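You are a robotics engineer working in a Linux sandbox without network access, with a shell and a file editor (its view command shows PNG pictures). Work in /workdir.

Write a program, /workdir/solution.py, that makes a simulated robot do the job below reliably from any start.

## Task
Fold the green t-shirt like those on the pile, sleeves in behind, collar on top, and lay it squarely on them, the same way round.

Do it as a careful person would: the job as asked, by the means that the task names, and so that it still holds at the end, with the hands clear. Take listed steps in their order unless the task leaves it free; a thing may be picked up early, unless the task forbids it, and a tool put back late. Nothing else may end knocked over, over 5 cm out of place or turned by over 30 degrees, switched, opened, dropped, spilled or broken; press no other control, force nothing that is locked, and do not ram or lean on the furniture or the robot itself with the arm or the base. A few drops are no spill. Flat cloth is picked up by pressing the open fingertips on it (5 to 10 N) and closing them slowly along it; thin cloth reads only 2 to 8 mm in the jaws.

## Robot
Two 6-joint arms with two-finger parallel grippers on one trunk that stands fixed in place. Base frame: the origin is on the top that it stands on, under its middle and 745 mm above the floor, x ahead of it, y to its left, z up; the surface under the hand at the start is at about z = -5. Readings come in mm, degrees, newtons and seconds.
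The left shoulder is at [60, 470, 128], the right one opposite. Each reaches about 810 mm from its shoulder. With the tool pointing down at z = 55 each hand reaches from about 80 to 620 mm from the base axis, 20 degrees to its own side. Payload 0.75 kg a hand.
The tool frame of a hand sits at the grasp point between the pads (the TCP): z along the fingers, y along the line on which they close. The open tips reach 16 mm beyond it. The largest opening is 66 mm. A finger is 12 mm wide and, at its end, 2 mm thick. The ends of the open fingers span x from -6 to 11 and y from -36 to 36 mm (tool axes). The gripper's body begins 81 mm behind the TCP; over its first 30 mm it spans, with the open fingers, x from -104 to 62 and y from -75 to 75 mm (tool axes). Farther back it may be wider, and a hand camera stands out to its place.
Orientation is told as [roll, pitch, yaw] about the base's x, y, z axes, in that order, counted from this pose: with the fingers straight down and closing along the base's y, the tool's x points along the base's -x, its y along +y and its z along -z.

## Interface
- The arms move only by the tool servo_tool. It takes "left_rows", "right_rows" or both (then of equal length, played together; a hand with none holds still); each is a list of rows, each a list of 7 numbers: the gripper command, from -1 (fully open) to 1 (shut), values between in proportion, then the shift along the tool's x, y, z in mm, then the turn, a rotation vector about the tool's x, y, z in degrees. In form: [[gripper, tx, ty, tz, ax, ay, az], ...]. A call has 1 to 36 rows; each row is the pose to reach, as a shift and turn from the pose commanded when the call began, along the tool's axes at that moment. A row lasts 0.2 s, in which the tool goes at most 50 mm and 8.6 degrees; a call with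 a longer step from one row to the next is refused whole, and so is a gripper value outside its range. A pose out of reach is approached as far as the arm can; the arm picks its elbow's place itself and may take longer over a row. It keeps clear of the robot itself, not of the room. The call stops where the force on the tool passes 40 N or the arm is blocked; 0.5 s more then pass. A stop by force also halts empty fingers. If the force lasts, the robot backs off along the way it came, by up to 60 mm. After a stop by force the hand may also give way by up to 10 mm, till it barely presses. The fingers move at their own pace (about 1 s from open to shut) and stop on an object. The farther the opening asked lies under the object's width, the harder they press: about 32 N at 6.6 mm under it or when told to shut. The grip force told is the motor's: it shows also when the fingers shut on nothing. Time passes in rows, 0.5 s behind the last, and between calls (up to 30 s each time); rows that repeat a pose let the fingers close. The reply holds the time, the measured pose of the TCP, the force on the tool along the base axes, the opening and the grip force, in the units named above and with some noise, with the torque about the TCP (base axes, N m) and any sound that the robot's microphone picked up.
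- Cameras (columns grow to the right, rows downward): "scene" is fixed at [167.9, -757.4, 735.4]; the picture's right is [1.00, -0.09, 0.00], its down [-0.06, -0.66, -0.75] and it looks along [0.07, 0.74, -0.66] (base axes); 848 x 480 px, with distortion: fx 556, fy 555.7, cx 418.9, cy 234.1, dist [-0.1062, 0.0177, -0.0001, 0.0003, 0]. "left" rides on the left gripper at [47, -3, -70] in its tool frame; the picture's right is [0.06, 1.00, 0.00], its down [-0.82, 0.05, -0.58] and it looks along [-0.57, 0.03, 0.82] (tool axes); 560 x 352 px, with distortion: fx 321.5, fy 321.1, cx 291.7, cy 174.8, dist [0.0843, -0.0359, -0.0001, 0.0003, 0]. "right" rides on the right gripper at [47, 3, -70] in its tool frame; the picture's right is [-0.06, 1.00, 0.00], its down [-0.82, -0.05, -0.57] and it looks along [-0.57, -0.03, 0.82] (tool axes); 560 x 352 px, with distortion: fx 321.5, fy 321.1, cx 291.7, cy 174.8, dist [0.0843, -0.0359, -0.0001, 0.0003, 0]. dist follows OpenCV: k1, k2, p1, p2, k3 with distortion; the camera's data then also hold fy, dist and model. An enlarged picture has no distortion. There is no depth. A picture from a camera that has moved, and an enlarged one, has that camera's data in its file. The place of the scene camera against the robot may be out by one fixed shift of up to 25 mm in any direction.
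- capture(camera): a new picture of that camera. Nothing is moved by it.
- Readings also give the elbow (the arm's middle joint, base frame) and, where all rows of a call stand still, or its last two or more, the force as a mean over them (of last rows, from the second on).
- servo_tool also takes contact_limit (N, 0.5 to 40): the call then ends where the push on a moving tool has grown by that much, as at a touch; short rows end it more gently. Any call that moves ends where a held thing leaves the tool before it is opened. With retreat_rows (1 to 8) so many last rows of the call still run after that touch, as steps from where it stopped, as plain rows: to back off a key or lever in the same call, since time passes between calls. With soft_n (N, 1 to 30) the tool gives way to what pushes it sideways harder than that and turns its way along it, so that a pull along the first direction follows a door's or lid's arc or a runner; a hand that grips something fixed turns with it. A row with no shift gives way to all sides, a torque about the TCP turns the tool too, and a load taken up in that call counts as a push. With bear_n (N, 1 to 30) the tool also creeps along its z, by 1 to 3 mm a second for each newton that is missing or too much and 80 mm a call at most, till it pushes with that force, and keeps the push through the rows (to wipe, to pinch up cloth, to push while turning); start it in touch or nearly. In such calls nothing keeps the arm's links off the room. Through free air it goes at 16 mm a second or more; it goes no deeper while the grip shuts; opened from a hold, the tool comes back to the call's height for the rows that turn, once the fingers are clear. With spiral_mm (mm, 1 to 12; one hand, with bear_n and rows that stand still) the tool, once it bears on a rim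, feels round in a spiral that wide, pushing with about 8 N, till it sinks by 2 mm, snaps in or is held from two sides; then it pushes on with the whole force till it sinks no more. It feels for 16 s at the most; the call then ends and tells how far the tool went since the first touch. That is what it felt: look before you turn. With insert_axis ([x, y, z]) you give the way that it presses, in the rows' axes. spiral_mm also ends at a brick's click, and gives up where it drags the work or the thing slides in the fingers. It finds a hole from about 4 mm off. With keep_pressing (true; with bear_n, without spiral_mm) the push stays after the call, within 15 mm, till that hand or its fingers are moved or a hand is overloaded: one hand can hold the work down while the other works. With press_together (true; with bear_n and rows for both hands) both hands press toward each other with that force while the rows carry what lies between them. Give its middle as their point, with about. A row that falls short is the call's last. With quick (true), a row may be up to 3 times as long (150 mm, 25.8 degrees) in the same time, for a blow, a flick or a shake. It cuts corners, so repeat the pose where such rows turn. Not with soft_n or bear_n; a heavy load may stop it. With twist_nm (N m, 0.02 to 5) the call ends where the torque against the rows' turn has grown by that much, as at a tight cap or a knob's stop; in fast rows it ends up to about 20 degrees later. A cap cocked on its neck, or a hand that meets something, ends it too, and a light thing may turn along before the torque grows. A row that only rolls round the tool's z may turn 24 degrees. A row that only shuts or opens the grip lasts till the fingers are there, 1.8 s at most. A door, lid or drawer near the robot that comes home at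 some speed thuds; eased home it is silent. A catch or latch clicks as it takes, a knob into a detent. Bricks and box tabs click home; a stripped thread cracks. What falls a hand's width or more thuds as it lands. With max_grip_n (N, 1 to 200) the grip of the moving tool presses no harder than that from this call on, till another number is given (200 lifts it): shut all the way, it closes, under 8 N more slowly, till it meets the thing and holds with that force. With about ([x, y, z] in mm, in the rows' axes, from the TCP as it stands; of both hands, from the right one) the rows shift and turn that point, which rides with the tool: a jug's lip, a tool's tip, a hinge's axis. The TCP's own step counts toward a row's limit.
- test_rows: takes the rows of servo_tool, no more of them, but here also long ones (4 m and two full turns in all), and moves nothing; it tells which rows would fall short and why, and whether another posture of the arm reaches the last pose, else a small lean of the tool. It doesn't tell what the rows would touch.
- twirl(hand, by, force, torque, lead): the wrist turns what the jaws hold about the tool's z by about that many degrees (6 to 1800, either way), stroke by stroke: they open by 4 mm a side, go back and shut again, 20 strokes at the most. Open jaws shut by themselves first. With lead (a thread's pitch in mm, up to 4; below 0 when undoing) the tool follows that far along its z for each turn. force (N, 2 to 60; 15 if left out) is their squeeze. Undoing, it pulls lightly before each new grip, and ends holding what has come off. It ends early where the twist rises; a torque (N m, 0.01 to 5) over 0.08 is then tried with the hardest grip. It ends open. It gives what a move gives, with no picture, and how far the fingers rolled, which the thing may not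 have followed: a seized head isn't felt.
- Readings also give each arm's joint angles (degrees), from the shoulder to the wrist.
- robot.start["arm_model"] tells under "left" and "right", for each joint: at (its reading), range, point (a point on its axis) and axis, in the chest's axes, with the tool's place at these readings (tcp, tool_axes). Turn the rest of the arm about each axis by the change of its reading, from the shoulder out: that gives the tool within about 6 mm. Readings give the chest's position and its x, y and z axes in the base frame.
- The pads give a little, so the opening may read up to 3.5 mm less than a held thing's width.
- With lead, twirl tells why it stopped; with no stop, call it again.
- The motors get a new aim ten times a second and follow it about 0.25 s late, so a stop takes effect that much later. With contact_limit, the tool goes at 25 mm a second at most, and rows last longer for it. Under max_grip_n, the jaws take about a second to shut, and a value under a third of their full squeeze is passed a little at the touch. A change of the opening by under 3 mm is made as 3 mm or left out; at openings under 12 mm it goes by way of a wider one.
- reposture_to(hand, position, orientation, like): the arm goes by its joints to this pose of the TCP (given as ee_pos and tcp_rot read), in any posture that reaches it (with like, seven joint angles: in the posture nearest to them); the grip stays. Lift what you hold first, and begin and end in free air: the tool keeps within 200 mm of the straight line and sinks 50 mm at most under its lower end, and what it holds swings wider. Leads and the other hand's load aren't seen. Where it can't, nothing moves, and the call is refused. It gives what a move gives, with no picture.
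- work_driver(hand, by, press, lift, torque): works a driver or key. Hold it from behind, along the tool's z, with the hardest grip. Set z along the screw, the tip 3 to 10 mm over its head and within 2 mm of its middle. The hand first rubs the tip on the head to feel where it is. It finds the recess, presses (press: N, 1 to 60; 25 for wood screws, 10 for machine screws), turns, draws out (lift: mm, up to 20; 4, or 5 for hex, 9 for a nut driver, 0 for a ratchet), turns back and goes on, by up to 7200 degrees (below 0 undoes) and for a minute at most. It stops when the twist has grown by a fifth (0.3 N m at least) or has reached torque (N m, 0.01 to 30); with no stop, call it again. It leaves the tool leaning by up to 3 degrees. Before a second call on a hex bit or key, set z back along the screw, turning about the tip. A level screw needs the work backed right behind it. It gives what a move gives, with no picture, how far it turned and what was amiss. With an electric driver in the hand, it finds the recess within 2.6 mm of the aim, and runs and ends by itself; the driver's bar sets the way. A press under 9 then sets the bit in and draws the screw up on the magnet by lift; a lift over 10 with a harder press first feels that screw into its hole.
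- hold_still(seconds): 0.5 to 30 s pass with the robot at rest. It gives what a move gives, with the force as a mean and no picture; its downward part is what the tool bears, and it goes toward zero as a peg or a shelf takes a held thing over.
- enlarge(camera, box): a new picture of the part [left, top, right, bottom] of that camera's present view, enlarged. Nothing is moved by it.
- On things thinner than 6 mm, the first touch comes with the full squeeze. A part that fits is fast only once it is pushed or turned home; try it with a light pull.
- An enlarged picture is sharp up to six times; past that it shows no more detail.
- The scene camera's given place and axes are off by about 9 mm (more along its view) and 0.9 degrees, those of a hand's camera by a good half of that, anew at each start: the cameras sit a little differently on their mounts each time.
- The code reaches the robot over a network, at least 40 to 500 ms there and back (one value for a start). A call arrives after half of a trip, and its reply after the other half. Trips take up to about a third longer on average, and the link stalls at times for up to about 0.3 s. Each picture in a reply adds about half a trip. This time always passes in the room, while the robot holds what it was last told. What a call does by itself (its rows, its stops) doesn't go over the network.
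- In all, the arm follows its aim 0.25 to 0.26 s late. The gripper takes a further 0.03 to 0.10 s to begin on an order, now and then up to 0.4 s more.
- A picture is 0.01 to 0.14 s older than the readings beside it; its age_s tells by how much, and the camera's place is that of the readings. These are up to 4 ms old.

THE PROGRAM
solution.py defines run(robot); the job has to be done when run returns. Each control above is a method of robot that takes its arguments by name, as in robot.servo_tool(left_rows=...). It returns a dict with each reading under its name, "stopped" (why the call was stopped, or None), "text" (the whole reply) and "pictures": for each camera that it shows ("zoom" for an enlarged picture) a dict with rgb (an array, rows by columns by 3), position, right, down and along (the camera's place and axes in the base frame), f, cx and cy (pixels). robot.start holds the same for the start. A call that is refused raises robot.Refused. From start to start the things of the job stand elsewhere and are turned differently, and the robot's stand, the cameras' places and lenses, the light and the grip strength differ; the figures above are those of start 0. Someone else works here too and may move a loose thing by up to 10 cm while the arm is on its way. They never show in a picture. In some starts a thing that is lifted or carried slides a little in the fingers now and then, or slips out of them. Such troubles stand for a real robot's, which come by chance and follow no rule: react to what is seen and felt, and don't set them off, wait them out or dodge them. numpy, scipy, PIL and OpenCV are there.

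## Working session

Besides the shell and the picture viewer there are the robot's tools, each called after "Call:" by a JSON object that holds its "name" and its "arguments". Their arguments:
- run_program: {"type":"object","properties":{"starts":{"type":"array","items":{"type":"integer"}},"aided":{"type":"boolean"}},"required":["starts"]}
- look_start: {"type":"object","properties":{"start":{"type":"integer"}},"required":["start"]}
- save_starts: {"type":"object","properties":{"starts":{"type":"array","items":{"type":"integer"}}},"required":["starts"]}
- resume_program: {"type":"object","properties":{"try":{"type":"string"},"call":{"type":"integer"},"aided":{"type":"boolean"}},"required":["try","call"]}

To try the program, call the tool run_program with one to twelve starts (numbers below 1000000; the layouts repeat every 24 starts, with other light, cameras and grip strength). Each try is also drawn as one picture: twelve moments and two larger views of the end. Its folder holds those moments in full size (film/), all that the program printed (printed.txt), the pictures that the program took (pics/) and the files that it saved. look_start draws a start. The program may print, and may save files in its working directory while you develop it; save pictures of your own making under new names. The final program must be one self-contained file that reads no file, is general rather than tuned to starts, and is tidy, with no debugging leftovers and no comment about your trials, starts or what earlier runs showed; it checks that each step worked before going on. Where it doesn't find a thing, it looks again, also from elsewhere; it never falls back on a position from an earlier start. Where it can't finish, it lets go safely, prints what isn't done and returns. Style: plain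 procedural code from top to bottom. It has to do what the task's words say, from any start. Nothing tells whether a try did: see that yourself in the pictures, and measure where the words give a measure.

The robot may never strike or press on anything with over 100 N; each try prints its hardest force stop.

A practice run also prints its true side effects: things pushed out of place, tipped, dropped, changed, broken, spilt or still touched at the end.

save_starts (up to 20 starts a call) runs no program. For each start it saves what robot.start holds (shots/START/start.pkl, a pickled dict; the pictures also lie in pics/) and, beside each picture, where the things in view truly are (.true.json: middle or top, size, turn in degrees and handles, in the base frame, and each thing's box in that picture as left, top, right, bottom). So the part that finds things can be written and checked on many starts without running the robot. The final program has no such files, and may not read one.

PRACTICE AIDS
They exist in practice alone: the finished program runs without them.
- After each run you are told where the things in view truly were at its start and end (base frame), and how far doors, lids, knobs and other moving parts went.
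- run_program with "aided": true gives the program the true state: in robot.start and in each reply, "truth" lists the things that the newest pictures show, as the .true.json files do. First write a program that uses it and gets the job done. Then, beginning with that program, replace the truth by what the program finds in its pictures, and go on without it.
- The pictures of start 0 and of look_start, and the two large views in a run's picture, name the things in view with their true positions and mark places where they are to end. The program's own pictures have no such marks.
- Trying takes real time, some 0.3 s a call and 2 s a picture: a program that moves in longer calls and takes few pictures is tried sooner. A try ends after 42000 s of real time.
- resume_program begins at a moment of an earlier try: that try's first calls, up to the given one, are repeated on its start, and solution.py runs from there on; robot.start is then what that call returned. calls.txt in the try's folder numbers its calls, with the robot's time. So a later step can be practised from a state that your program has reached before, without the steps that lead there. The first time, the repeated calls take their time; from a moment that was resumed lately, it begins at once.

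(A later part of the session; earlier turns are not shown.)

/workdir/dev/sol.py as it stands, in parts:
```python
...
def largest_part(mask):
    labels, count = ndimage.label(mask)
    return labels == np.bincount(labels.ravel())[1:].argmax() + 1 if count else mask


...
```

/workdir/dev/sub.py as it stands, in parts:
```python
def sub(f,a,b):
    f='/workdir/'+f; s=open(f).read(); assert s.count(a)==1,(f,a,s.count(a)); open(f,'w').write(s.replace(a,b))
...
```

```bash
cd /workdir && cat src/e_survey.py src/f_carry.py
```

```text
# ---------------------------------------------------------------- survey and calibration

EGG_HEIGHT = 35.5  # of the print on the pile, over the table
EGGS_BELOW_MIDDLE = 60.0
PILE_SIZE = np.array([229.0, 189.0])
PILE_HEIGHT = 38.0


def wake_up(robot):
    link.update(robot=robot, reply=robot.start)
    world["obstacles"] = [(distance_to(np.abs(GRID[..., 0]) > 460), 2000), (np.zeros(GRID.shape[:2]), 150)]
    for hand in HANDS:
        picture = robot.start["pictures"][hand]
        tcp, axes = tool_pose(hand, read_joints(hand))
        arm[hand]["mount"] = axes.T @ (picture["position"] - tcp), axes.T @ camera_axes(picture)
        arm[hand].update(aim=chain(read_joints(hand))[2:], q=read_joints(hand), lead=np.zeros(6), unsure=True)
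    for hand in HANDS:
        tuck(hand)


def look_around():
    """Pictures of the table all round the robot's middle."""
    pictures = []
    for hand in HANDS:
        for swing in (-20, 10, 40, 70, 100, 130, 160):
            out = heading(-SIDE[hand] * swing)
            foot = SHOULDER[hand][:2]
            reach = 330 if 60 < swing < 120 else 470
            pictures += look_from(hand, above(foot + 260 * out, 540), above(foot + reach * out), 160)
        tuck(hand)
    return pictures


def calibrate(near):
    """Find the errors of both arms and their cameras from many views of the print on the pile."""
    views = []
    for hand in HANDS:
        toward, wanted = bearing(SHOULDER[hand] - near), len(views) + 10
        for k in range(60):
            swing, slant, distance, roll = (k * np.array([0.618, 0.414, 0.732, 0.11])) % 1
            eye = near + (260 + 220 * distance + 4 * k) * (rot_z(toward + 150 * swing - 75) @ rot_y(12 + 33 * slant))[:, 2]
            q = viewing_posture(hand, eye, near, 160 - 320 * roll)
            if q is not None:
                sight = np.c_[np.linspace(tool_pose(hand, q)[0], near, 20), np.full(20, 25)]
                if gap(sight, MAST_BALLS) > 0 and go_to(hand, q, rest=5):
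                    picture = take_picture(hand)
                    views += [(picture, eggs) for eggs in [find_eggs(picture)] if eggs is not None]
            if len(views) == wanted:
                break
        tuck(hand)
    if len(views) < 6:
        raise Trouble("the print on the pile does not show well enough")
    return fit_arms(views)


def fit_arms(views):
    size = len(SPREAD)

    def misfit(x):
        fix = dict(zip(HANDS, x[:2 * size].reshape(2, size) * SPREAD))
        errors = [project(picture, x[2 * size:].reshape(3, 3), fix[picture["hand"]]) - eggs for picture, eggs in views]
        errors = np.ravel(errors) / 0.25
        return np.r_[errors / (1 + (errors / 3) ** 2) ** 0.25, x[:2 * size]]

    eggs = np.median([back_project(picture, eggs, EGG_HEIGHT) for picture, eggs in views], axis=0)
    fit = least_squares(misfit, np.r_[np.zeros(2 * size), eggs.ravel()], max_nfev=60)
    errors = np.abs(fit.fun[:-2 * size]).reshape(len(views), -1).mean(axis=1)
    log("calib", [p["hand"][0] for p, _ in views], errors, fit.x, fit.nfev)  #DBG
    for hand, fix in zip(HANDS, fit.x[:2 * size].reshape(2, size) * SPREAD):
        arm[hand]["q"] = arm[hand]["q"] + (fix - arm[hand]["fix"])[JOINTS]
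        arm[hand]["fix"] = fix
    eggs = fit.x[2 * size:].reshape(3, 3)
    world["table"] = eggs[:, 2].mean() - EGG_HEIGHT
    return eggs


def set_pile(eggs):
    """Note where the pile lies, from the eggs of its print. Its angle is the way that the collar points."""
    angle = bearing(eggs[2] - eggs[0]) + 90
    world["pile"] = eggs[:, :2].mean(axis=0) + EGGS_BELOW_MIDDLE * heading(angle), angle


def pile_cells(margin):
    return np.all(np.abs(seen_from(GRID, *world["pile"])) < PILE_SIZE / 2 + margin, axis=-1)


def long_edges(cells, brown, plain, slope):
    """The table's free edge, where the floor begins, and the edge opposite: outward direction and distances."""
    change = np.dstack(np.gradient(ndimage.gaussian_filter(brown.astype(float) - plain, 1.5)))
    border = ndimage.binary_dilation(brown, iterations=3) & ndimage.binary_dilation(plain, iterations=3)
    lines = []
    for out in map(heading, np.arange(0, 360, 0.5)):
        votes = np.bincount(np.maximum(cells[border] @ out / 4, 0).astype(int), change[border] @ out)[1:]
        lines += [(votes.max(), 4.0 * votes.argmax() + 4, out)] if len(votes) else []
    _, front, out = max(lines, key=lambda line: line[0])
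    usable = ~ndimage.binary_dilation(brown, iterations=8) & np.isfinite(slope[..., 0])
    lines = []
    for back in map(heading, bearing(-out) + np.arange(-2, 2.1, 0.5)):
        band = (cells[usable] @ back / 4).astype(int)
        bands = np.arange(25, band.max())
        steps = np.array(ndimage.median(-slope[usable] @ back, band, bands))
        steps *= np.minimum(np.bincount(np.maximum(band, 0))[bands] / 100, 1) ** 2
        first = np.argmax(steps > min(0.035, 0.6 * steps.max()))
        lines.append((steps[first:first + 5].max(), 4.0 * (bands[first] + steps[first:first + 5].argmax()), back))
    return [(front, out), max(lines, key=lambda line: line[0])[1:]]


def map_table(pictures):
    """Note where the table is bare, and where walls and other things stand."""
    cells = GRID[::2, ::2]
    colours, slopes = [], []
    for hand in HANDS:
        own = [picture for picture in pictures if picture["hand"] == hand]
        arm[hand]["fingers"] = find_fingers(own)
        views = [on_map(picture, np.log(cv2.GaussianBlur(picture["rgb"].astype(np.float32), (0, 0), 2) + 5),
                        above(cells)) for picture in own]
        nearby = np.vstack([colour[shown & (norm(cells) < 330)] for colour, shown in views])
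        white = np.median(nearby[nearby.sum(axis=1) > np.percentile(nearby.sum(axis=1), 70)], axis=0)
        for colour, shown in views:
            colours.append(np.ma.array(colour - white, mask=np.dstack([~shown] * 3)))
            slope = np.dstack(np.gradient(cv2.GaussianBlur(colour.mean(axis=-1), (0, 0), 1.5)))
            slopes.append(np.ma.array(slope, mask=np.dstack([~ndimage.binary_erosion(shown, iterations=4)] * 2)))
    red, green, blue = np.ma.median(np.ma.stack(colours), axis=0).filled(np.nan).transpose(2, 0, 1)
    brown, leafy = red - blue > 0.13, green - red > 0.12
    bare = ~brown & ~leafy & (green > -0.95)
    top, walls = np.ones(GRID.shape[:2], bool), np.zeros(GRID.shape[:2], bool)
    edges = long_edges(cells, brown, bare, np.ma.stack(slopes).mean(axis=0).filled(np.nan))
    log("edges", edges, edges[0][0] + edges[1][0]); DBG["e"] = cells, brown, np.ma.stack(slopes).mean(axis=0).filled(np.nan), edges  #DBG
    for distance, out in edges:
        top &= GRID @ out < distance - 4
        if brown[(np.abs(cells @ out - distance - 70) < 50) & np.isfinite(red)].mean() < 0.6:
            walls |= GRID @ out > distance
    bare, leafy, shown = (np.kron(mask, np.ones((2, 2), bool)) for mask in (bare, leafy, np.isfinite(red)))
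    feet = (norm(GRID) < 58) | ((np.abs(GRID[..., 0]) < 166) & (np.abs(np.abs(GRID[..., 1]) - 470) < 108))
    shirt = ndimage.binary_fill_holes(largest_part(leafy & (red < -0.7) & top & (norm(GRID) < 650) & ~pile_cells(20)))
    known = distance_to(shirt | feet | pile_cells(10)) < 30
    things = without_specks(top & shown & ~bare & ~known, 12)
    world["top"] = top & (shown | known) & ~feet & (distance_to(things) > 4)
    world["obstacles"] = [(distance_to(walls), 2000), (distance_to(things), 150)]
    return shirt


# ---------------------------------------------------------------- pinching and carrying
# A pose is [x, y, height, line, lean x, lean y]: where the fingertips are over the table, the bearing of the
# line on which they close, and by how many degrees the fingers point away from straight down.

TIP = np.array([2.5, 0.0, 16.0])
UP = np.array([0, 0, 1.0, 0, 0, 0])
HOVER, PRESS = 70.0, 3.0


def posture(hand, pose):
    axes = rot_by([pose[5], -pose[4], 0]) @ rot_z(pose[3] - 90) @ DOWN
    return solve(hand, above(pose, pose[2]) - axes @ TIP, axes)


def is_clear(hand, poses):
    postures = [posture(hand, pose) for pose in poses]
    return (all(q is not None for q in postures) and np.abs(np.diff(postures, axis=0)).max(initial=0) < 60
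            and all(clearance(hand, q) > 8 for q in postures))


def pinch_poses(hand, grasp):
    """The poses from which a hand can pinch at a place, the most upright and best aligned first."""
    choices = itertools.product(range(-grasp["slack"], grasp["slack"] + 1, 15), range(-40, 41, 10), (0, 180))
    for turn, lean, flip in sorted(choices, key=lambda choice: abs(choice[0]) + abs(choice[1])):
        line = grasp["line"] + turn + flip
        pose = np.r_[grasp["place"], grasp["height"] + abs(lean) / 7, line, lean * heading(line + 90)]
        if is_clear(hand, [pose - PRESS * UP, pose + HOVER * UP]):
            yield pose


def poses_along(hand, pose, stops):
    """Poses for stops given as (x, y, height, turn since the pinch), leaning as far as the reach asks, or None."""
    poses = [pose]
    for stop in stops:
        out = bearing(stop[:2] - SHOULDER[hand][:2])
        leans = [poses[-1][4:]] + [lean * heading(out + swing) for lean in range(-30, 91, 10) for swing in (0, -40, 40)]
        for lean in sorted(leans, key=lambda lean: norm(lean - poses[-1][4:]) + 0.5 * norm(lean)):
            goal = np.r_[stop[:3], pose[3] + stop[3], lean]
            if is_clear(hand, [goal]) and is_clear(hand, np.linspace(poses[-1], goal, 7)):
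                poses.append(goal)
                break
        else:
            return None
    return poses


def rows_through(poses, paces):
    """Postures, one a row, that take the hands through their poses together, or None."""
    rows = {hand: [] for hand in poses}
    for i, pace in enumerate(paces):
        changes = [way[i + 1] - way[i] for way in poses.values()]
        count = int(max(max(norm(change[:3]) / pace, norm(change[3:]) / (0.2 * pace + 2)) for change in changes)) + 1
        for hand, way in poses.items():
            rows[hand] += [posture(hand, pose) for pose in np.linspace(way[i], way[i + 1], count + 1)[1:]]
    if any(q is None for way in rows.values() for q in way):
        return None
    if len(rows) == 2 and any(gap(arm_balls("left", a), arm_balls("right", b)) < 8
                              for a, b in zip(rows["left"], rows["right"])):
        return None
    return rows


def passes_mast(poses):
    """Whether cloth that hangs from the hands, and between them, gets past the mast on their way."""
    ways = [np.vstack([np.linspace(a, b, 8) for a, b in zip(way[1:], way[2:])]) for way in poses.values()]
    cloth = np.linspace(ways[0], ways[-1], 12).reshape(-1, 1, 6)
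    lower = MAST_BALLS[:, 2] < cloth[..., 2]
    return not np.any(lower & (norm(cloth[..., :2] - MAST_BALLS[:, :2]) < MAST_BALLS[:, 3] + 15))


def plan_carry(grasps, stops, paces):
    """How the hands pinch and carry cloth through stops, at so many mm a row to each. None if they cannot."""
    poses = {}
    for hand, grasp in grasps.items():
        if hand not in grasp:
            grasp[hand] = list(itertools.islice(pinch_poses(hand, grasp), 3))
        ways = (poses_along(hand, pose, np.vstack([stops[hand], stops[hand][-1] + HOVER * UP[:4]])) for pose in grasp[hand])
        poses[hand] = next((way for way in ways if way), None)
        if poses[hand] is None:
            return None
    if not passes_mast(poses):
        return None
    plan = {"down": rows_through({hand: [way[0] + rise * UP for rise in (HOVER, HOVER, 11, -PRESS)]
                                  for hand, way in poses.items()}, (40, 31, 8)),
            "carry": rows_through(poses, paces),
            "away": rows_through({hand: way[-2:] for hand, way in poses.items()}, (40,))}
    return dict(plan, grasps=grasps, poses=poses) if all(plan.values()) else None


def play(rows, opening, **options):
    return drive({hand: [(q, opening) for q in way] for hand, way in rows.items()}, **options)


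def let_go(hands):
    """Open the fingers where they are, rise and draw the arms in."""
    play({hand: [arm[hand]["q"]] for hand in hands}, OPEN)
    for hand in hands:
        tcp, axes = tool_pose(hand, arm[hand]["q"])
        q = solve(hand, tcp + [0, 0, 40] - 30 * axes[:, 2], axes)
        if q is not None and tcp[2] < world["table"] + 100:
            play({hand: joint_steps(arm[hand]["q"], q)}, OPEN)
        tuck(hand)


def pinch(plan, opening):
    """Set the open fingertips down on the cloth, press with a few newtons and shut them. True if all hold cloth."""
    if not drive({hand: [(q, opening) for q in way[1:]] for hand, way in plan["down"].items()}):
        return False
    for press in (1.0, -0.5):
        rows = {}
        for hand, way in plan["poses"].items():
            tcp, axes = tool_pose(hand, true_joints(hand))
            pose = way[0].copy()
            pose[2] = (tcp + axes @ TIP)[2] - world["table"] - press * norm(pose[:2] - SHOULDER[hand][:2]) / 110
            q = posture(hand, pose)
            rows[hand] = [(arm[hand]["q"] if q is None else q, width) for width in (reading(hand, "width").clip(0, OPEN), SHUT)]
        if drive(rows):
            return all(reading(hand, "width") > 0.6 for hand in rows)
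    return False


def carry_out(plan):
    """Pinch, carry and let go. True if the cloth stayed in the fingers all the way."""
    hands = list(plan["grasps"])
    opening = max(grasp["opening"] for grasp in plan["grasps"].values())
    log("PLAN", *[f"{h[0]} {w[0]} -> {w[-2]}" for h, w in plan["poses"].items()])  #DBG
    if len(hands) == 1:
        tuck(OTHER[hands[0]])
    done = (all(go_to(hand, plan["down"][hand][0], opening, make_room=hand == hands[0]) for hand in hands)
            and pinch(plan, opening) and play(plan["carry"], SHUT, quick=True)
            and all(reading(hand, "width") > 0.3 for hand in hands))
    if done and drive({hand: [(q, 26) for q in [arm[hand]["q"]] + way] for hand, way in plan["away"].items()}, quick=True):
        for hand in hands:
            tuck(hand)
    else:
        let_go(hands)
    return done
```

```bash
cd /workdir && cat src/g_shirt.py src/h_spread.py
```

```text
# ---------------------------------------------------------------- seeing the shirt

def look_at(place, shift=(0, 0), height=500):
    """A list with a picture from over a place, by whichever hand gets there."""
    for hand in sorted(HANDS, key=lambda hand: norm(place - SHOULDER[hand][:2])):
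        tuck(OTHER[hand])
        pictures = look_from(hand, above(place + shift, height), above(place), np.copysign(150, arm[hand]["q"][5]))
        if pictures:
            return pictures
    return []


def outline_of(mask):
    contours = cv2.findContours(mask.astype(np.uint8), cv2.RETR_EXTERNAL, cv2.CHAIN_APPROX_NONE)[0]
    return max(contours, key=len)[:, 0, ::-1] * CELL - EXTENT


def cloth_pixels(picture):
    """One where a picture shows green cloth or its print, zero elsewhere, and a half where it is too dark to tell."""
    green = ndimage.binary_fill_holes(greenness(picture["rgb"]) > 0.15)
    light = cv2.GaussianBlur(picture["rgb"][..., 0], (0, 0), 0.8)
    return np.maximum(green, 0.49 * (light < 0.25 * np.percentile(light, 90))).astype(np.float32)


def from_above(pictures, height):
    """Cloth and colours on a level, each cell as it shows from most nearly overhead, and how often it shows."""
    total, weights, count = 0, 1e-12, 0
    for picture in pictures:
        if height not in picture:
            layers, shown = on_map(picture, np.dstack([cloth_pixels(picture), picture["rgb"]]), above(GRID, height))
            eye = camera_pose(picture)[0]
            picture[height] = layers, (shown / (1 + (norm(GRID - eye[:2]) / (0.2 * eye[2])) ** 2) ** 4).astype(np.float32)
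        layers, weight = picture[height]
        total, weights, count = total + layers * weight[..., None], weights + weight, count + (weight > 0)
    layers = total / weights[..., None]
    return layers[..., 0] > 0.5, layers[..., 1:], count


def shirt_in(pictures):
    """The shirt on the table as some pictures show it, or None, and how many of them show each cell."""
    cloth, colours, count = from_above(pictures, 4)
    mask = without_specks(cloth & world["top"] & ~pile_cells(8), 3)
    mask = ndimage.binary_fill_holes(~without_specks(~largest_part(mask), 5))
    if mask.sum() * CELL ** 2 < 12000:
        return None, count
    inner = distance_to(~mask) > 6
    printed = inner & (colours[..., 0] > 1.45 * np.median(colours[inner, 0]))
    return {"mask": mask, "outline": outline_of(mask), "middle": GRID[mask].mean(axis=0), "outside": distance_to(mask),
            "print": GRID[printed], "light": colours[..., 1]}, count


def see_shirt(near):
    """Look at the shirt from several places, till all of its outline has shown twice."""
    pictures, target, shirt = [], near, None
    for k in range(9):
        pictures += look_at(target, 70 * heading(137 * k), 520 - 40 * (k % 3))
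        if not pictures:
            continue
        shirt, count = shirt_in(pictures)
        missing = world["top"] & ((shirt["outside"] < 12) & (count < 2) if shirt else (norm(GRID) < 650) & (count == 0))
        if shirt and k >= 2 and missing.sum() * CELL ** 2 < 300 * (k - 1):
            break
        target = GRID[largest_part(missing)].mean(axis=0) if missing.any() else shirt["middle"] if shirt else near
    if shirt is None:
        raise Trouble("the shirt is not to be seen on the table")
    save_state("shirt", shirt=dict(shirt, pictures=pictures, outside=None, light=None))  #DBG
    return shirt


# ---------------------------------------------------------------- the shirt's pattern
# In the pattern x runs from the hem to the collar. A fold is (bearing, distance): what lies beyond that line is
# turned over. A lie is [x, y, angle] of the pattern on the table, followed by its folds.

HEM, ARMPIT, CUFF, SLEEVE_TIP, SEAM, NECK, COLLAR = HALF_PATTERN = np.array(
    [[0, 160], [222, 160], [213, 200], [296, 240], [357, 147], [388, 68], [404, 53]], float)
MIRROR = np.array([1, -1])
PATTERN = np.vstack([HALF_PATTERN, [395, 0], HALF_PATTERN[::-1] * MIRROR])
PRINT = np.array([[x, y] for x in (220, 235, 250) for y in (-41, 0, 41)] + [[283, y] for y in (-55, -20, 20, 55)], float)


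def turned_over(points, fold):
    out = heading(fold[0])
    return points - 2 * np.maximum(points @ out - fold[1], 0)[..., None] * out


def on_table(points, lie):
    """Where points of the pattern have got to."""
    for fold in lie[3:].reshape(-1, 2):
        points = turned_over(points, fold)
    return placed(points, lie[:2], lie[2])


def cut(polygon, beyond):
    """The part of a polygon in which a linear measure, given at its corners, is above zero."""
    corners = []
    for i in range(len(polygon)):
        if (beyond[i - 1] > 0) != (beyond[i] > 0):
            corners.append(polygon[i] + (polygon[i - 1] - polygon[i]) * beyond[i] / (beyond[i] - beyond[i - 1]))
        if beyond[i] > 0:
            corners.append(polygon[i])
    return np.reshape(corners, (-1, 2))


def layers_of(lie):
    """The flat pieces between the folds, as polygons on the table."""
    layers = [PATTERN]
    for fold in lie[3:].reshape(-1, 2):
        pieces = [cut(layer, side * (layer @ heading(fold[0]) - fold[1])) for side in (-1, 1) for layer in layers]
        layers = [turned_over(piece, fold) for piece in pieces if len(piece)]
    return [placed(layer, lie[:2], lie[2]).astype(np.float32) for layer in layers]


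def inside(polygon, points):
    return np.array([cv2.pointPolygonTest(polygon, point, True) for point in np.reshape(points, (-1, 2)).tolist()])


def rim_of(polygon, step):
    return np.vstack([np.linspace(a, b, int(norm(b - a) / step) + 1, endpoint=False)
                      for a, b in zip(polygon, np.roll(polygon, -1, axis=0))])


def refined(shirt, lie, trust=0.01):
    """The lie near a given one that fits the shirt's outline best, and by how much it misses on average."""
    outline, rim = shirt["outline"][::len(shirt["outline"]) // 90], rim_of(PATTERN, 35)

    def misfit(x):
        return np.r_[np.max([inside(layer, outline) for layer in layers_of(x)], axis=0),
                     ndimage.map_coordinates(shirt["outside"], (on_table(rim, x).T + EXTENT) / CELL, float, order=1),
                     trust * (x - lie)]

    fit = least_squares(lambda x: misfit(lie + x - 1000), np.full(len(lie), 1000.0), diff_step=2e-4, loss="soft_l1",
                        f_scale=4, max_nfev=25, ftol=1e-3)
    return lie + fit.x - 1000, np.abs(fit.fun[:-len(lie)]).sum() / len(outline)


def profile(points, middle):
    """How far points reach from a middle in 72 directions."""
    return ((points - middle) @ np.array([heading(angle) for angle in range(0, 360, 5)]).T).max(axis=0)


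def recognise(shirt):
    """The lie, flat or with one fold, that explains the shirt's outline, and by how much it misses."""
    def middle(points):
        moments = cv2.moments(cv2.convexHull(points.astype(np.float32)))
        return np.array([moments["m10"], moments["m01"]]) / moments["m00"]

    seen, guesses = profile(shirt["outline"], middle(shirt["outline"])), []
    for angle, depth in itertools.product(range(0, 360, 10), range(0, 260, 25)):
        fold = [angle, (PATTERN @ heading(angle)).max() - depth]
        corners = np.vstack(layers_of(np.r_[0, 0, 0, fold]))
        own = profile(corners, middle(corners))
        errors = [norm(np.roll(own, k) - seen) for k in range(72)]
        turn = 5 * np.argmin(errors)
        guesses.append((min(errors), np.r_[placed(-middle(corners), middle(shirt["outline"]), turn), turn, fold]))
    tried = []
    for _, lie in sorted(guesses, key=lambda guess: guess[0]):
        if len(tried) < 14 and all(np.abs(wrap(lie[2:4] - other[2:4])).max() > 22 for other in tried):
            tried.append(lie)
    flat, folded = (min((refined(shirt, lie) for lie in lies), key=lambda fit: fit[1]) for lies in (
        [np.r_[placed((-205, 0), shirt["middle"], turn), turn] for turn in range(0, 360, 45)], tried))
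    return flat if flat[1] < folded[1] + 1.0 else folded


def lies_face_up(shirt, lie):
    """Whether the front is uppermost in the part of the shirt that is not turned over."""
    spots = on_table(PRINT, lie)
    shows = np.array([(norm(shirt["print"] - spot) < 20).sum() > 12 for spot in spots])
    layers = layers_of(lie)
    if len(layers) == 1:
        return shows.mean() > 0.3
    light = np.log(shirt["light"] + 5).astype(np.float32)
    creases = cv2.dilate(cv2.morphologyEx(light, cv2.MORPH_BLACKHAT, np.ones((7, 7))), np.ones((11, 11)))
    turned = PRINT @ heading(lie[3]) > lie[4]
    scores = {}
    for top in (0, 1):
        rim = rim_of(layers[top], 8)
        rim = rim[inside(layers[1 - top], rim) > 20]
        open_to_view = (turned == top) | (inside(layers[top], spots) < 0)
        for up in (False, True):
            expected = open_to_view & (turned != up)
            scores[up, top] = (10 * np.median(at(creases, rim)) if len(rim) else 0) - (expected != shows).sum()
    log("face", scores)  #DBG
    return max(scores, key=scores.get)[0]


# ---------------------------------------------------------------- spreading the shirt out

def ease(hand, points):
    """Zero where a hand reaches the table at ease, and ever less the more it has to stretch or draw in."""
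    distance = norm(points - SHOULDER[hand][:2])
    return -np.maximum(0, np.maximum(distance - 590, 2 * (260 - distance))) ** 2 / 300


def sites(footprint, reach):
    """Places and angles at which a shape fits on the table and is in reach, the best first."""
    room = np.minimum(depth_in(world["top"] & ~pile_cells(5)), 50)
    lattice = GRID[::10, ::10][world["top"][::10, ::10]]
    found = []
    for angle in range(0, 360, 10):
        fit = at(room, lattice[:, None] + placed(footprint, 0, angle))
        score = fit.mean(axis=1) + 0.6 * fit.min(axis=1) + reach(lambda point: lattice + placed(point, 0, angle))
        found.append(np.c_[score, lattice, np.full(len(lattice), angle)])
    found = np.vstack(found)
    for _ in range(60):
        score, *origin, angle = found[found[:, 0].argmax()]
        yield score, np.array(origin), angle
        found = found[(norm(found[:, 1:3] - origin) > 35) | (np.abs(wrap(found[:, 3] - angle)) > 15)]


def corner_grasp(shirt, corner, height=0):
    """A pinch just inside a corner of the shirt's outline."""
    cloth = GRID[shirt["mask"]]
    inward = unit(cloth[norm(cloth - corner) < 45].mean(axis=0) - corner)
    return {"place": corner + 15 * inward, "line": bearing(inward) + ACROSS, "slack": 90, "height": height, "opening": 40}


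def corner_near(shirt, place, outward, within=45):
    """The point of the outline, near a place, that reaches farthest in a direction."""
    outline = shirt["outline"]
    distances = norm(outline - place)
    return outline[np.argmax(outline @ unit(outward) - 0.3 * distances - 5 * np.maximum(distances - within, 0))]


def hang_by_one(shirt, corner, height=0):
    """A plan to lift the shirt by one place till it hangs free, and to trail it out on the table."""
    length = 500
    grasp = corner_grasp(shirt, corner, height)
    footprint = [(-length * t, side * (20 + 100 * min(t, 1.7 - t))) for t in np.linspace(0, 1, 8) for side in (-1, 0, 1)]
    for hand in sorted(HANDS, key=lambda hand: norm(corner - SHOULDER[hand][:2])):
        if next(pinch_poses(hand, grasp), None) is None:
            continue
        for _, end, angle in sites(footprint, lambda put: ease(hand, put((0, 0))) + ease(hand, put((-length, 0)))
                                   + ease(OTHER[hand], put((30 - length, 0)))):
            begin = placed((-length - 10, 0), end, angle)
            turn = wrap(angle - bearing(corner - grasp["place"]))
            stops = np.array([[*grasp["place"], 60, 0], [*(0.6 * grasp["place"] + 0.4 * begin), 330, 0.4 * turn],
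                              [*begin, length + 30, turn], [*begin, length + 30, turn], [*begin, length + 20, turn],
                              [*(0.5 * begin + 0.5 * end), length / 2 + 20, turn], [*end, 12, turn]])
            plan = plan_carry({hand: grasp}, {hand: stops}, (35, 80, 80, 40, 40, 50, 50))
            if plan:
                return dict(plan, ends=[end], angle=angle, middle=(begin + end) / 2)
    return None


def hang_by_two(grasps, width, shape, later=(), sides=(1, -1), drag=25):
    """A plan to lift the shirt by two places, stretch it between them and trail it out on the table.

    The shape that it takes lies behind the grasps (x below zero), which are at y = +-width / 2. The places later,
    given likewise, should come to lie in reach. A side of -1 mirrors all of it.
    """
    depth = -shape[:, 0].min()
    footprint = np.vstack([rim_of(shape, 60), rim_of((shape + shape.mean(axis=0)) / 2, 90)])
    first, second = (grasp["place"] for grasp in grasps)
    options = []
    for hands, side in itertools.product((HANDS, HANDS[::-1]), sides):
        if all(next(pinch_poses(hand, grasp), None) is not None for hand, grasp in zip(hands, grasps)):
            ends = np.array([(0, side * width / 2), (0, -side * width / 2)])
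            options += [(*site, hands, ends) for site in sites(footprint * [1, side], lambda put: sum(
                ease(hand, put(end)) + ease(hand, put(end - (depth, 0))) for hand, end in zip(hands, ends)) + sum(
                np.maximum(*(ease(hand, put(place * [1, side])) for hand in HANDS)) for place in later))]
    for score, origin, angle, hands, ends in sorted(options, key=lambda option: -option[0])[:80]:
        begins, ends = placed(ends - (depth + drag, 0), origin, angle), placed(ends, origin, angle)
        turn = wrap(bearing(ends[1] - ends[0]) - bearing(second - first))
        stops = {hand: np.array([[*place, 60, 0], [*(0.6 * place + 0.4 * begin), 0.75 * depth, 0.4 * turn],
                                 [*begin, depth + 40, turn], [*begin, depth + 40, turn], [*begin, depth + 25, turn],
                                 [*(0.5 * begin + 0.5 * end), depth / 2 + 20, turn], [*end, 12, turn]])
                 for hand, place, begin, end in zip(hands, (first, second), begins, ends)}
        plan = abs(turn) < 120 and plan_carry(dict(zip(hands, grasps)), stops, (35, 70, 70, 40, 40, 50, 50))
        if plan:
            return dict(plan, angle=angle, middle=(begins + ends).mean(axis=0) / 2, score=score)
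    return None


def lay_flat(shirt, lie, pair, turn_over):
    """A plan to lay the shirt flat by two neighbouring points of its pattern, if both lie open."""
    middle = np.array([210.0, 0.0])
    layers = layers_of(lie)
    grasps = []
    for point in pair:
        place = on_table(point, lie)
        if sum(inside(layer, place)[0] > -12 for layer in layers) > 1 and abs(point @ heading(lie[3]) - lie[4]) > 50:
            return None
        if point[0] > SEAM[0]:
            grasps.append(corner_grasp(shirt, corner_near(shirt, place, (0, 0))))
        else:
            grasps.append(corner_grasp(shirt, corner_near(shirt, place, place - shirt["middle"])))
    along = unit(pair[0] - pair[1])
    out = np.array([along[1], -along[0]])
    side = np.sign((pair[0] - middle) @ out)

    def local(points):
        return (points - pair.mean(axis=0)) @ np.c_[side * out, along]

    width = norm(pair[0] - pair[1]) - (4 if pair[0, 0] > SEAM[0] else 22)
    return hang_by_two(grasps, width, local(PATTERN), local(np.array([HEM, HEM * MIRROR, CUFF, CUFF * MIRROR])),
                       [-side if turn_over else side])
```

```bash
cd /workdir && cat src/i_fold.py dev/e6.py dev/dbg.py dev/build.sh dev/ld.py dev/sub.py
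```

```text
# ---------------------------------------------------------------- folding

def fold_over(grasp, target, landing, rise=0.33):
    """A plan to turn cloth over with one hand, along a low arch from a pinch to a target."""
    span = target - grasp["place"]
    peak = rise * norm(span)
    stops = np.array([[*(grasp["place"] + share * span), height, 0] for share, height in (
        (0.08, 0.35 * peak + 5), (0.33, peak + 5), (0.6, peak + 10), (0.87, 0.45 * peak + landing), (1, landing))])
    for hand in sorted(HANDS, key=lambda hand: -ease(hand, np.array([grasp["place"], target])).sum()):
        plan = plan_carry({hand: grasp}, {hand: stops}, (25, 35, 35, 35, 25))
        if plan:
            return plan
    return None


def onto_pile(grasp, collar, turn_over):
    """A plan to lift the folded shirt by its fold and trail it onto the pile."""
    origin, angle = world["pile"]
    begin, end = placed([(PILE_SIZE[0] / 2 + 30, 0), (12 - PILE_SIZE[0] / 2, 0)], origin, angle)
    top = PILE_SIZE[0] + PILE_HEIGHT
    least = wrap(angle - collar + 180 * turn_over)
    for hand, turn in itertools.product(HANDS, (least, least - 360 * np.sign(least))):
        start = placed((110, 0), grasp["place"], collar)
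        stops = np.array([[*grasp["place"], 40, 0], [*start, top + 30, 0], [*begin, top + 30, turn], [*begin, top + 30, turn],
                          [*begin, top, turn], [*(begin + end) / 2, PILE_HEIGHT + 115, turn], [*end, PILE_HEIGHT + 12, turn]])
        plan = plan_carry({hand: grasp}, {hand: stops}, (25, 40, 40, 20, 15, 30, 30))
        if plan:
            return plan
    return None


ORDER=[23,19,16,9,5,13,0,21,2,4,1,7]
V=ORDER.index(START) if START in ORDER else 0
ACROSS = 90 * (V % 2)
def survey(robot):
    wake_up(robot)
    pictures=look_around()
    seen=[back_project(p,e,EGG_HEIGHT)[1] for p in pictures for e in [find_eggs(p)] if e is not None]
    set_pile(calibrate(np.median(seen,axis=0)))
    log("pile",world["pile"],world["table"],truth("folded green t-shirt"))
    return see_shirt(GRID[map_table(pictures)].mean(axis=0))
def extreme(shirt,d): return shirt["outline"][np.argmax(shirt["outline"]@d)]
SH=np.array([366.,125])
PAIRS={"hems":np.array([HEM,HEM*MIRROR]),"shoulders":np.array([SH,SH*MIRROR]),"sideA":np.array([HEM,SLEEVE_TIP]),"sideB":np.array([HEM,SLEEVE_TIP])*MIRROR}
def next_spread(shirt,last):
    o=shirt["outline"]; lie,err=recognise(shirt)
    log("FIT",lie,err)
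    if err<11:
        up=lies_face_up(shirt,lie)
        if len(lie)==3 and not up: return "flat",lie
        for over in (up,not up):
            plans={k:lay_flat(shirt,lie,p,over) for k,p in PAIRS.items()}
            log("OPTIONS up",up,"over",over,{k:p and round(p["score"]) for k,p in plans.items()})
            plans={k:p for k,p in plans.items() if p and p["score"]>-40}
            if plans:
                k=max(plans,key=lambda k:plans[k]["score"]); return k,plans[k]
    if last and len(last["grasps"])==1:
        a=extreme(shirt,heading(last["angle"])); b=o[np.argmax(norm(o-a))]
        log("LENGTH",norm(a-b))
        if norm(a-b)>440:
            g=[corner_grasp(shirt,a),corner_grasp(shirt,b)]; w=norm(g[0]["place"]-g[1]["place"])
            plan=hang_by_two(g,w,np.array([(0,w/2),(-290,w/4),(-290,-w/4),(0,-w/2)]))
            if plan and plan["score"]>-40: return "two",plan
        plan=hang_by_one(shirt,b)
        if plan: return "one",plan
    cs=[extreme(shirt,heading(a)) for a in range(0,360,20)]
    for c in sorted(cs,key=lambda c:-norm(c-shirt["middle"])):
        plan=hang_by_one(shirt,c,6 if shirt["mask"].sum()<10000 else 0)
        if plan: return "heap",plan
    return "none",None
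def do(name,plan,near):
    log("STEP",name,bool(plan))
    if not plan: raise Trouble(name)
    log("RESULT",carry_out(plan))
    return see_shirt(near)
@guarded
def run(robot):
    shirt=survey(robot); last=None
    for step in range(6):
        name,plan=next_spread(shirt,last)
        if name=="flat": break
        if step==5: return
        shirt=do(name,plan,plan["middle"] if plan else None); last=plan
    lie=plan; W=90
    for s in (1,-1):
        m=np.array([1,s]); mid=(CUFF+SLEEVE_TIP)/2
        sleeve=mid+15*unit([40,-83]); hem=HEM+[12,-12]; cuff=CUFF+[14,-8]
        for k,p in enumerate(((sleeve,hem),(cuff,hem),(hem,sleeve))[V%3]):
            g=dict(place=placed(p*m,lie[:2],lie[2]),line=lie[2]+90+ACROSS,slack=90,height=0,opening=40)
            if k==1 and p is hem:
                c=corner_near(shirt,placed(HEM*m,lie[:2],lie[2]),placed((-.5,s),0,lie[2])); log("hem moved",seen_from(c,lie[:2],lie[2])-HEM*m)
                g["place"]=corner_grasp(shirt,c)["place"]
                if abs(seen_from(c,lie[:2],lie[2])[1])<110: continue
            shirt=do(f"side{s}.{k}",fold_over(g,placed(np.array([p[0],2*W-p[1]+6])*m,lie[:2],lie[2]),16),shirt["middle"])
        lie,err=refined(shirt,np.r_[lie,90*s,W]); log("FIT",lie,err)
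    over=(V//6)%2
    a,b=((380,0),(-20,0)) if not over else ((14,0),(335,0))
    g=dict(place=placed(a,lie[:2],lie[2]),line=lie[2]+ACROSS,slack=90,height=0,opening=40)
    shirt=do(f"half{over}",fold_over(g,placed(b,lie[:2],lie[2]),22,0.25),shirt["middle"])
    collar=lie[2]+(0 if over else 180)
    loc=seen_from(shirt["outline"],shirt["middle"],collar); x=loc[np.abs(loc[:,1])<20,0].min()
    g=dict(place=placed((x+12,0),shirt["middle"],collar),line=collar,slack=45,height=3,opening=56)
    plan=onto_pile(g,collar,over); log("STEP pile",bool(plan))
    if plan:
        log("RESULT",carry_out(plan))
        P=sum((look_at(world["pile"][0],70*heading(120*k),450) for k in range(3)),[])
        save_state("shirt",shirt=dict(pictures=P,middle=world["pile"][0]))
import os, pickle, time, copy
np.set_printoptions(precision=1, suppress=True, linewidth=200)
IN_RUN = "_start" in os.getcwd() or "/runs/" in os.getcwd()
START = int("".join(itertools.takewhile(str.isdigit, os.getcwd().split("start")[-1]))) if IN_RUN else -1
DBG = {"n": 0, "t": time.time(), "calls": 0}
def log(*a):
    if IN_RUN:
        with open("log.txt", "a") as f: print(*a, file=f)
    else: print(*a)
def truth(name="green t-shirt"):
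    ts = [x for x in DBG.get("truth") or [] if x["name"] == name]
    return max(ts, key=lambda x: x["centre"][2]) if ts else None
def log_reply(tag, hands):
    r = link["reply"]; now = time.time()
    import sys
    tag = sys._getframe(2).f_code.co_name
    extra = [l for l in r["text"].split("\n") if not l.startswith(("time_s", "left_", "right_", "chest", "stops so far", "left joints", "right joints"))]
    for h in hands:
        p = tool_pose(h, arm[h]["q"])[0]; m = tool_pose(h, true_joints(h))[0]
        log(f"  #{DBG['calls']} {tag} t={r['time_s']:.1f} {h[0]} {p} err {m-p} F {r[h+'_wrist_force']} w {r[h+'_width']} g {r[h+'_gripper_force']} real {now-DBG['t']:.0f}")
        with open("joints.txt", "a") as f: print(DBG["calls"], tag, h, *np.round(np.r_[arm[h]["q"], true_joints(h)], 2), file=f)
    if extra: log("   >>", extra)
    DBG["t"] = now
def log_picture(p):
    DBG["n"] += 1; p["id"] = DBG["n"]; p["truth"] = DBG.get("truth")
    pickle.dump(p, open(f"p{DBG['n']:03d}.pkl", "wb"))
def save_state(name, **extra):
    if not IN_RUN: return
    def slim(v):
        if isinstance(v, dict): return v["id"] if "rgb" in v and "id" in v else {k: slim(x) for k, x in v.items()}
        if isinstance(v, list): return [slim(x) for x in v]
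        return v
    import gzip
    pickle.dump(dict(arm=arm, world=world, calls=DBG["calls"], time=link["reply"]["time_s"], truth=DBG.get("truth"), **slim(extra)), gzip.open(f"state_{DBG['calls']:03d}_{name}.pkz", "wb", 1))
    log(f"STATE {name} call {DBG['calls']} t={link['reply']['time_s']} pic {DBG['n']} {time.strftime('%H:%M:%S')}", {k: v for k, v in (truth() or {}).items() if k in ("own_corners", "neck", "lies_open", "top_z")})
class Spy:
    def __init__(self, robot): self._r = robot; DBG["truth"] = robot.start.get("truth")
    def __getattr__(self, k):
        v = getattr(self._r, k)
        if k in ("start", "Refused"): return v
        def f(**kw):
            DBG["calls"] += 1
            r = v(**kw)
            if r.get("truth"): DBG["truth"] = r["truth"]
            return r
        return f


def guarded(f):
    def run(robot):
        try: f(Spy(robot))
        except Exception:
            import traceback; log("CRASH", traceback.format_exc())
    return run


#!/bin/bash
# usage: build.sh [experiment file] ; with 'final' strips debugging
cd /workdir
if [ "$1" = final ]; then cat src/*.py | grep -v '#DBG' > solution.py
else cat src/a_*.py dev/dbg.py $(ls src/*.py | grep -v src/a_) $1 > solution.py; fi
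cat src/a_*.py dev/dbg.py $(ls src/*.py | grep -v src/a_) > dev/sol.py
python3 -m py_compile solution.py; date
import sys; sys.path.insert(0,'/workdir/dev')
import sol
from sol import *
from mont import mont
import gzip, glob
def pic(d,i): return pickle.load(open(f'/workdir/runs/{d}/p{i:03d}.pkl','rb'))
def state(d,name,k=-1):
    s=pickle.load(gzip.open(sorted(glob.glob(f'/workdir/runs/{d}/state_*_{name}.pkz'))[k]))
    for h in HANDS: arm[h].update(s['arm'][h])
    world.update(s['world']); return s
def show(ims,cols,w=None,labels=None): cv2.imwrite('/workdir/v/m.png',mont([np.ascontiguousarray(i[...,::-1]) if i.ndim==3 else i for i in ims],cols,w,labels))
def topview(im): return np.ascontiguousarray(im[::-1,::-1])
def ortho(P,mid,half=320,res=1.6,h=5):
    a=np.arange(half,-half,-res); G=above(np.stack(np.meshgrid(a+mid[0],a+mid[1],indexing='ij'),-1),h)
    out=np.zeros(G.shape,np.uint8); best=np.full(G.shape[:2],1e9)
    for p in P:
        im,ok=on_map(p,p['rgb'],G); c=camera_pose(p)[0]; d=np.where(ok,norm(G[...,:2]-c[:2])+3*np.maximum(0,15-cv2.distanceTransform(ok.astype(np.uint8),cv2.DIST_L2,3))*10,2e9); m=d<best; out[m]=im[m]; best[m]=d[m]
    px=lambda p:(int((mid[1]+half-p[1])/res),int((mid[0]+half-p[0])/res))
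    return out,px
def tr(s):
    t=[x for x in s['truth'] if x['name']=='green t-shirt']; return t[0] if t else None
def draw_state(d,k,half=320,res=1.6,line=False,name='shirt'):
    s=state(d,name,k); sh=s['shirt']; im,px=ortho([pic(d,i) for i in sh['pictures']],sh['middle'],half,res)
    if line: cv2.polylines(im,[np.array([px(p) for p in sh['outline']])],True,(255,0,255),1)
    t=tr(s)
    if t:
        for c,p in zip('hHsSn',t['own_corners']+[t['neck']]): cv2.circle(im,px(p),2,(255,0,0),-1); cv2.putText(im,c,px(p),0,0.5,(255,0,0),1)
    return im,px,s
def nstates(d,name='shirt'): return len(glob.glob(f'/workdir/runs/{d}/state_*_{name}.pkz'))
def reshirt(d,k):
    s=state(d,'shirt',k); return shirt_in([pic(d,i) for i in s['shirt']['pictures']])[0]
def draw_lie(im,px,lie):
    for l,c in zip(layers_of(lie),itertools.cycle(((255,255,0),(0,255,255),(255,0,255)))): cv2.polylines(im,[np.array([px(p) for p in l])],True,c,1)
def sub(f,a,b):
    f='/workdir/'+f; s=open(f).read(); assert s.count(a)==1,(f,a,s.count(a)); open(f,'w').write(s.replace(a,b))
def setfn(f,name,text):
    import re
    f='/workdir/'+f; s=open(f).read(); m=re.search(r'^def '+name+r'\(.*?(?=^\S|\Z)',s,re.S|re.M); assert m,(f,name)
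    open(f,'w').write(s[:m.start()]+(text.strip('\n')+'\n\n\n' if text.strip() else '')+s[m.end():])
```

```bash
cd /workdir && python3 - <<'E'
exec(open('dev/sub.py').read())
sub('src/e_survey.py','''    bare, leafy, shown = (np.kron(mask, np.ones((2, 2), bool)) for mask in (bare, leafy, np.isfinite(red)))''','''    bare, cloth, shown = (np.kron(mask, np.ones((2, 2), bool)) for mask in (bare, leafy & (red < -0.7), np.isfinite(red)))''')
sub('src/e_survey.py','largest_part(leafy & (red < -0.7) & top','largest_part(cloth & top')
E
dev/build.sh dev/e6.py; cat dev/t_map.py; ls runs | tail -40 | tr '\n' ' '; ls runs/012_start0 | tr '\n' ' '; df -h /workdir | tail -1
```

```text
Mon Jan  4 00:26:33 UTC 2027
exec(open('/workdir/dev/ld.py').read())
sol.log=lambda *a:None
for d in sorted(glob.glob('runs/'+sys.argv[1]+'_start*')):
    d=d[5:]
    try: s=state(d,'*',0)
    except IndexError: state(d.replace('011','010'),'survey'); s=state(d.replace('011','010'),'survey')
    P=[pic(d,i) for i in s['around']] if 'around' in s and d[:3]=='010' else [pic(d,i) for i in range(1,15)]
    if 'eggs' in s: set_pile(s['eggs'])
    m=map_table(P)
    cells,brown,slope,edges=sol.DBG['e']; back=edges[1][1]
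    usable = ~ndimage.binary_dilation(brown, iterations=8) & np.isfinite(slope[..., 0]); band=(cells[usable]@back/4).astype(int); k=int(edges[1][0]/4)
    st=np.array(ndimage.median(-slope[usable] @ back, band, np.arange(25,k+2)))*1000
    print(d,edges[0][0],edges[1][0],'depth',edges[0][0]+edges[1][0],round(bearing(back),1),'before',st[:-8].max().round(1),'peak',st[-3:].max().round(1),'shirt',m.sum()*4)
009_start3 009_start5 009_start6 009_start9 010_start0 010_start12 010_start13 010_start15 010_start16 010_start18 010_start19 010_start21 010_start23 010_start3 010_start5 010_start9 011_start0 011_start12 011_start13 011_start16 011_start19 011_start2 011_start21 011_start23 011_start3 011_start4 011_start5 011_start9 012_start0 012_start1 012_start13 012_start16 012_start19 012_start2 012_start21 012_start23 012_start4 012_start5 012_start7 012_start9 calls.txt film film.png joints.txt log.txt p001.pkl p002.pkl p003.pkl p004.pkl p005.pkl p006.pkl p007.pkl p008.pkl p009.pkl p010.pkl p011.pkl p012.pkl p013.pkl p014.pkl p015.pkl p016.pkl p017.pkl p018.pkl p019.pkl p020.pkl p021.pkl p022.pkl p023.pkl p024.pkl p025.pkl p026.pkl p027.pkl p028.pkl p029.pkl p030.pkl p031.pkl p032.pkl p033.pkl p034.pkl p035.pkl p036.pkl pics printed.txt solution.py /dev/vda        252G  3.7G   78G   5% /
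```

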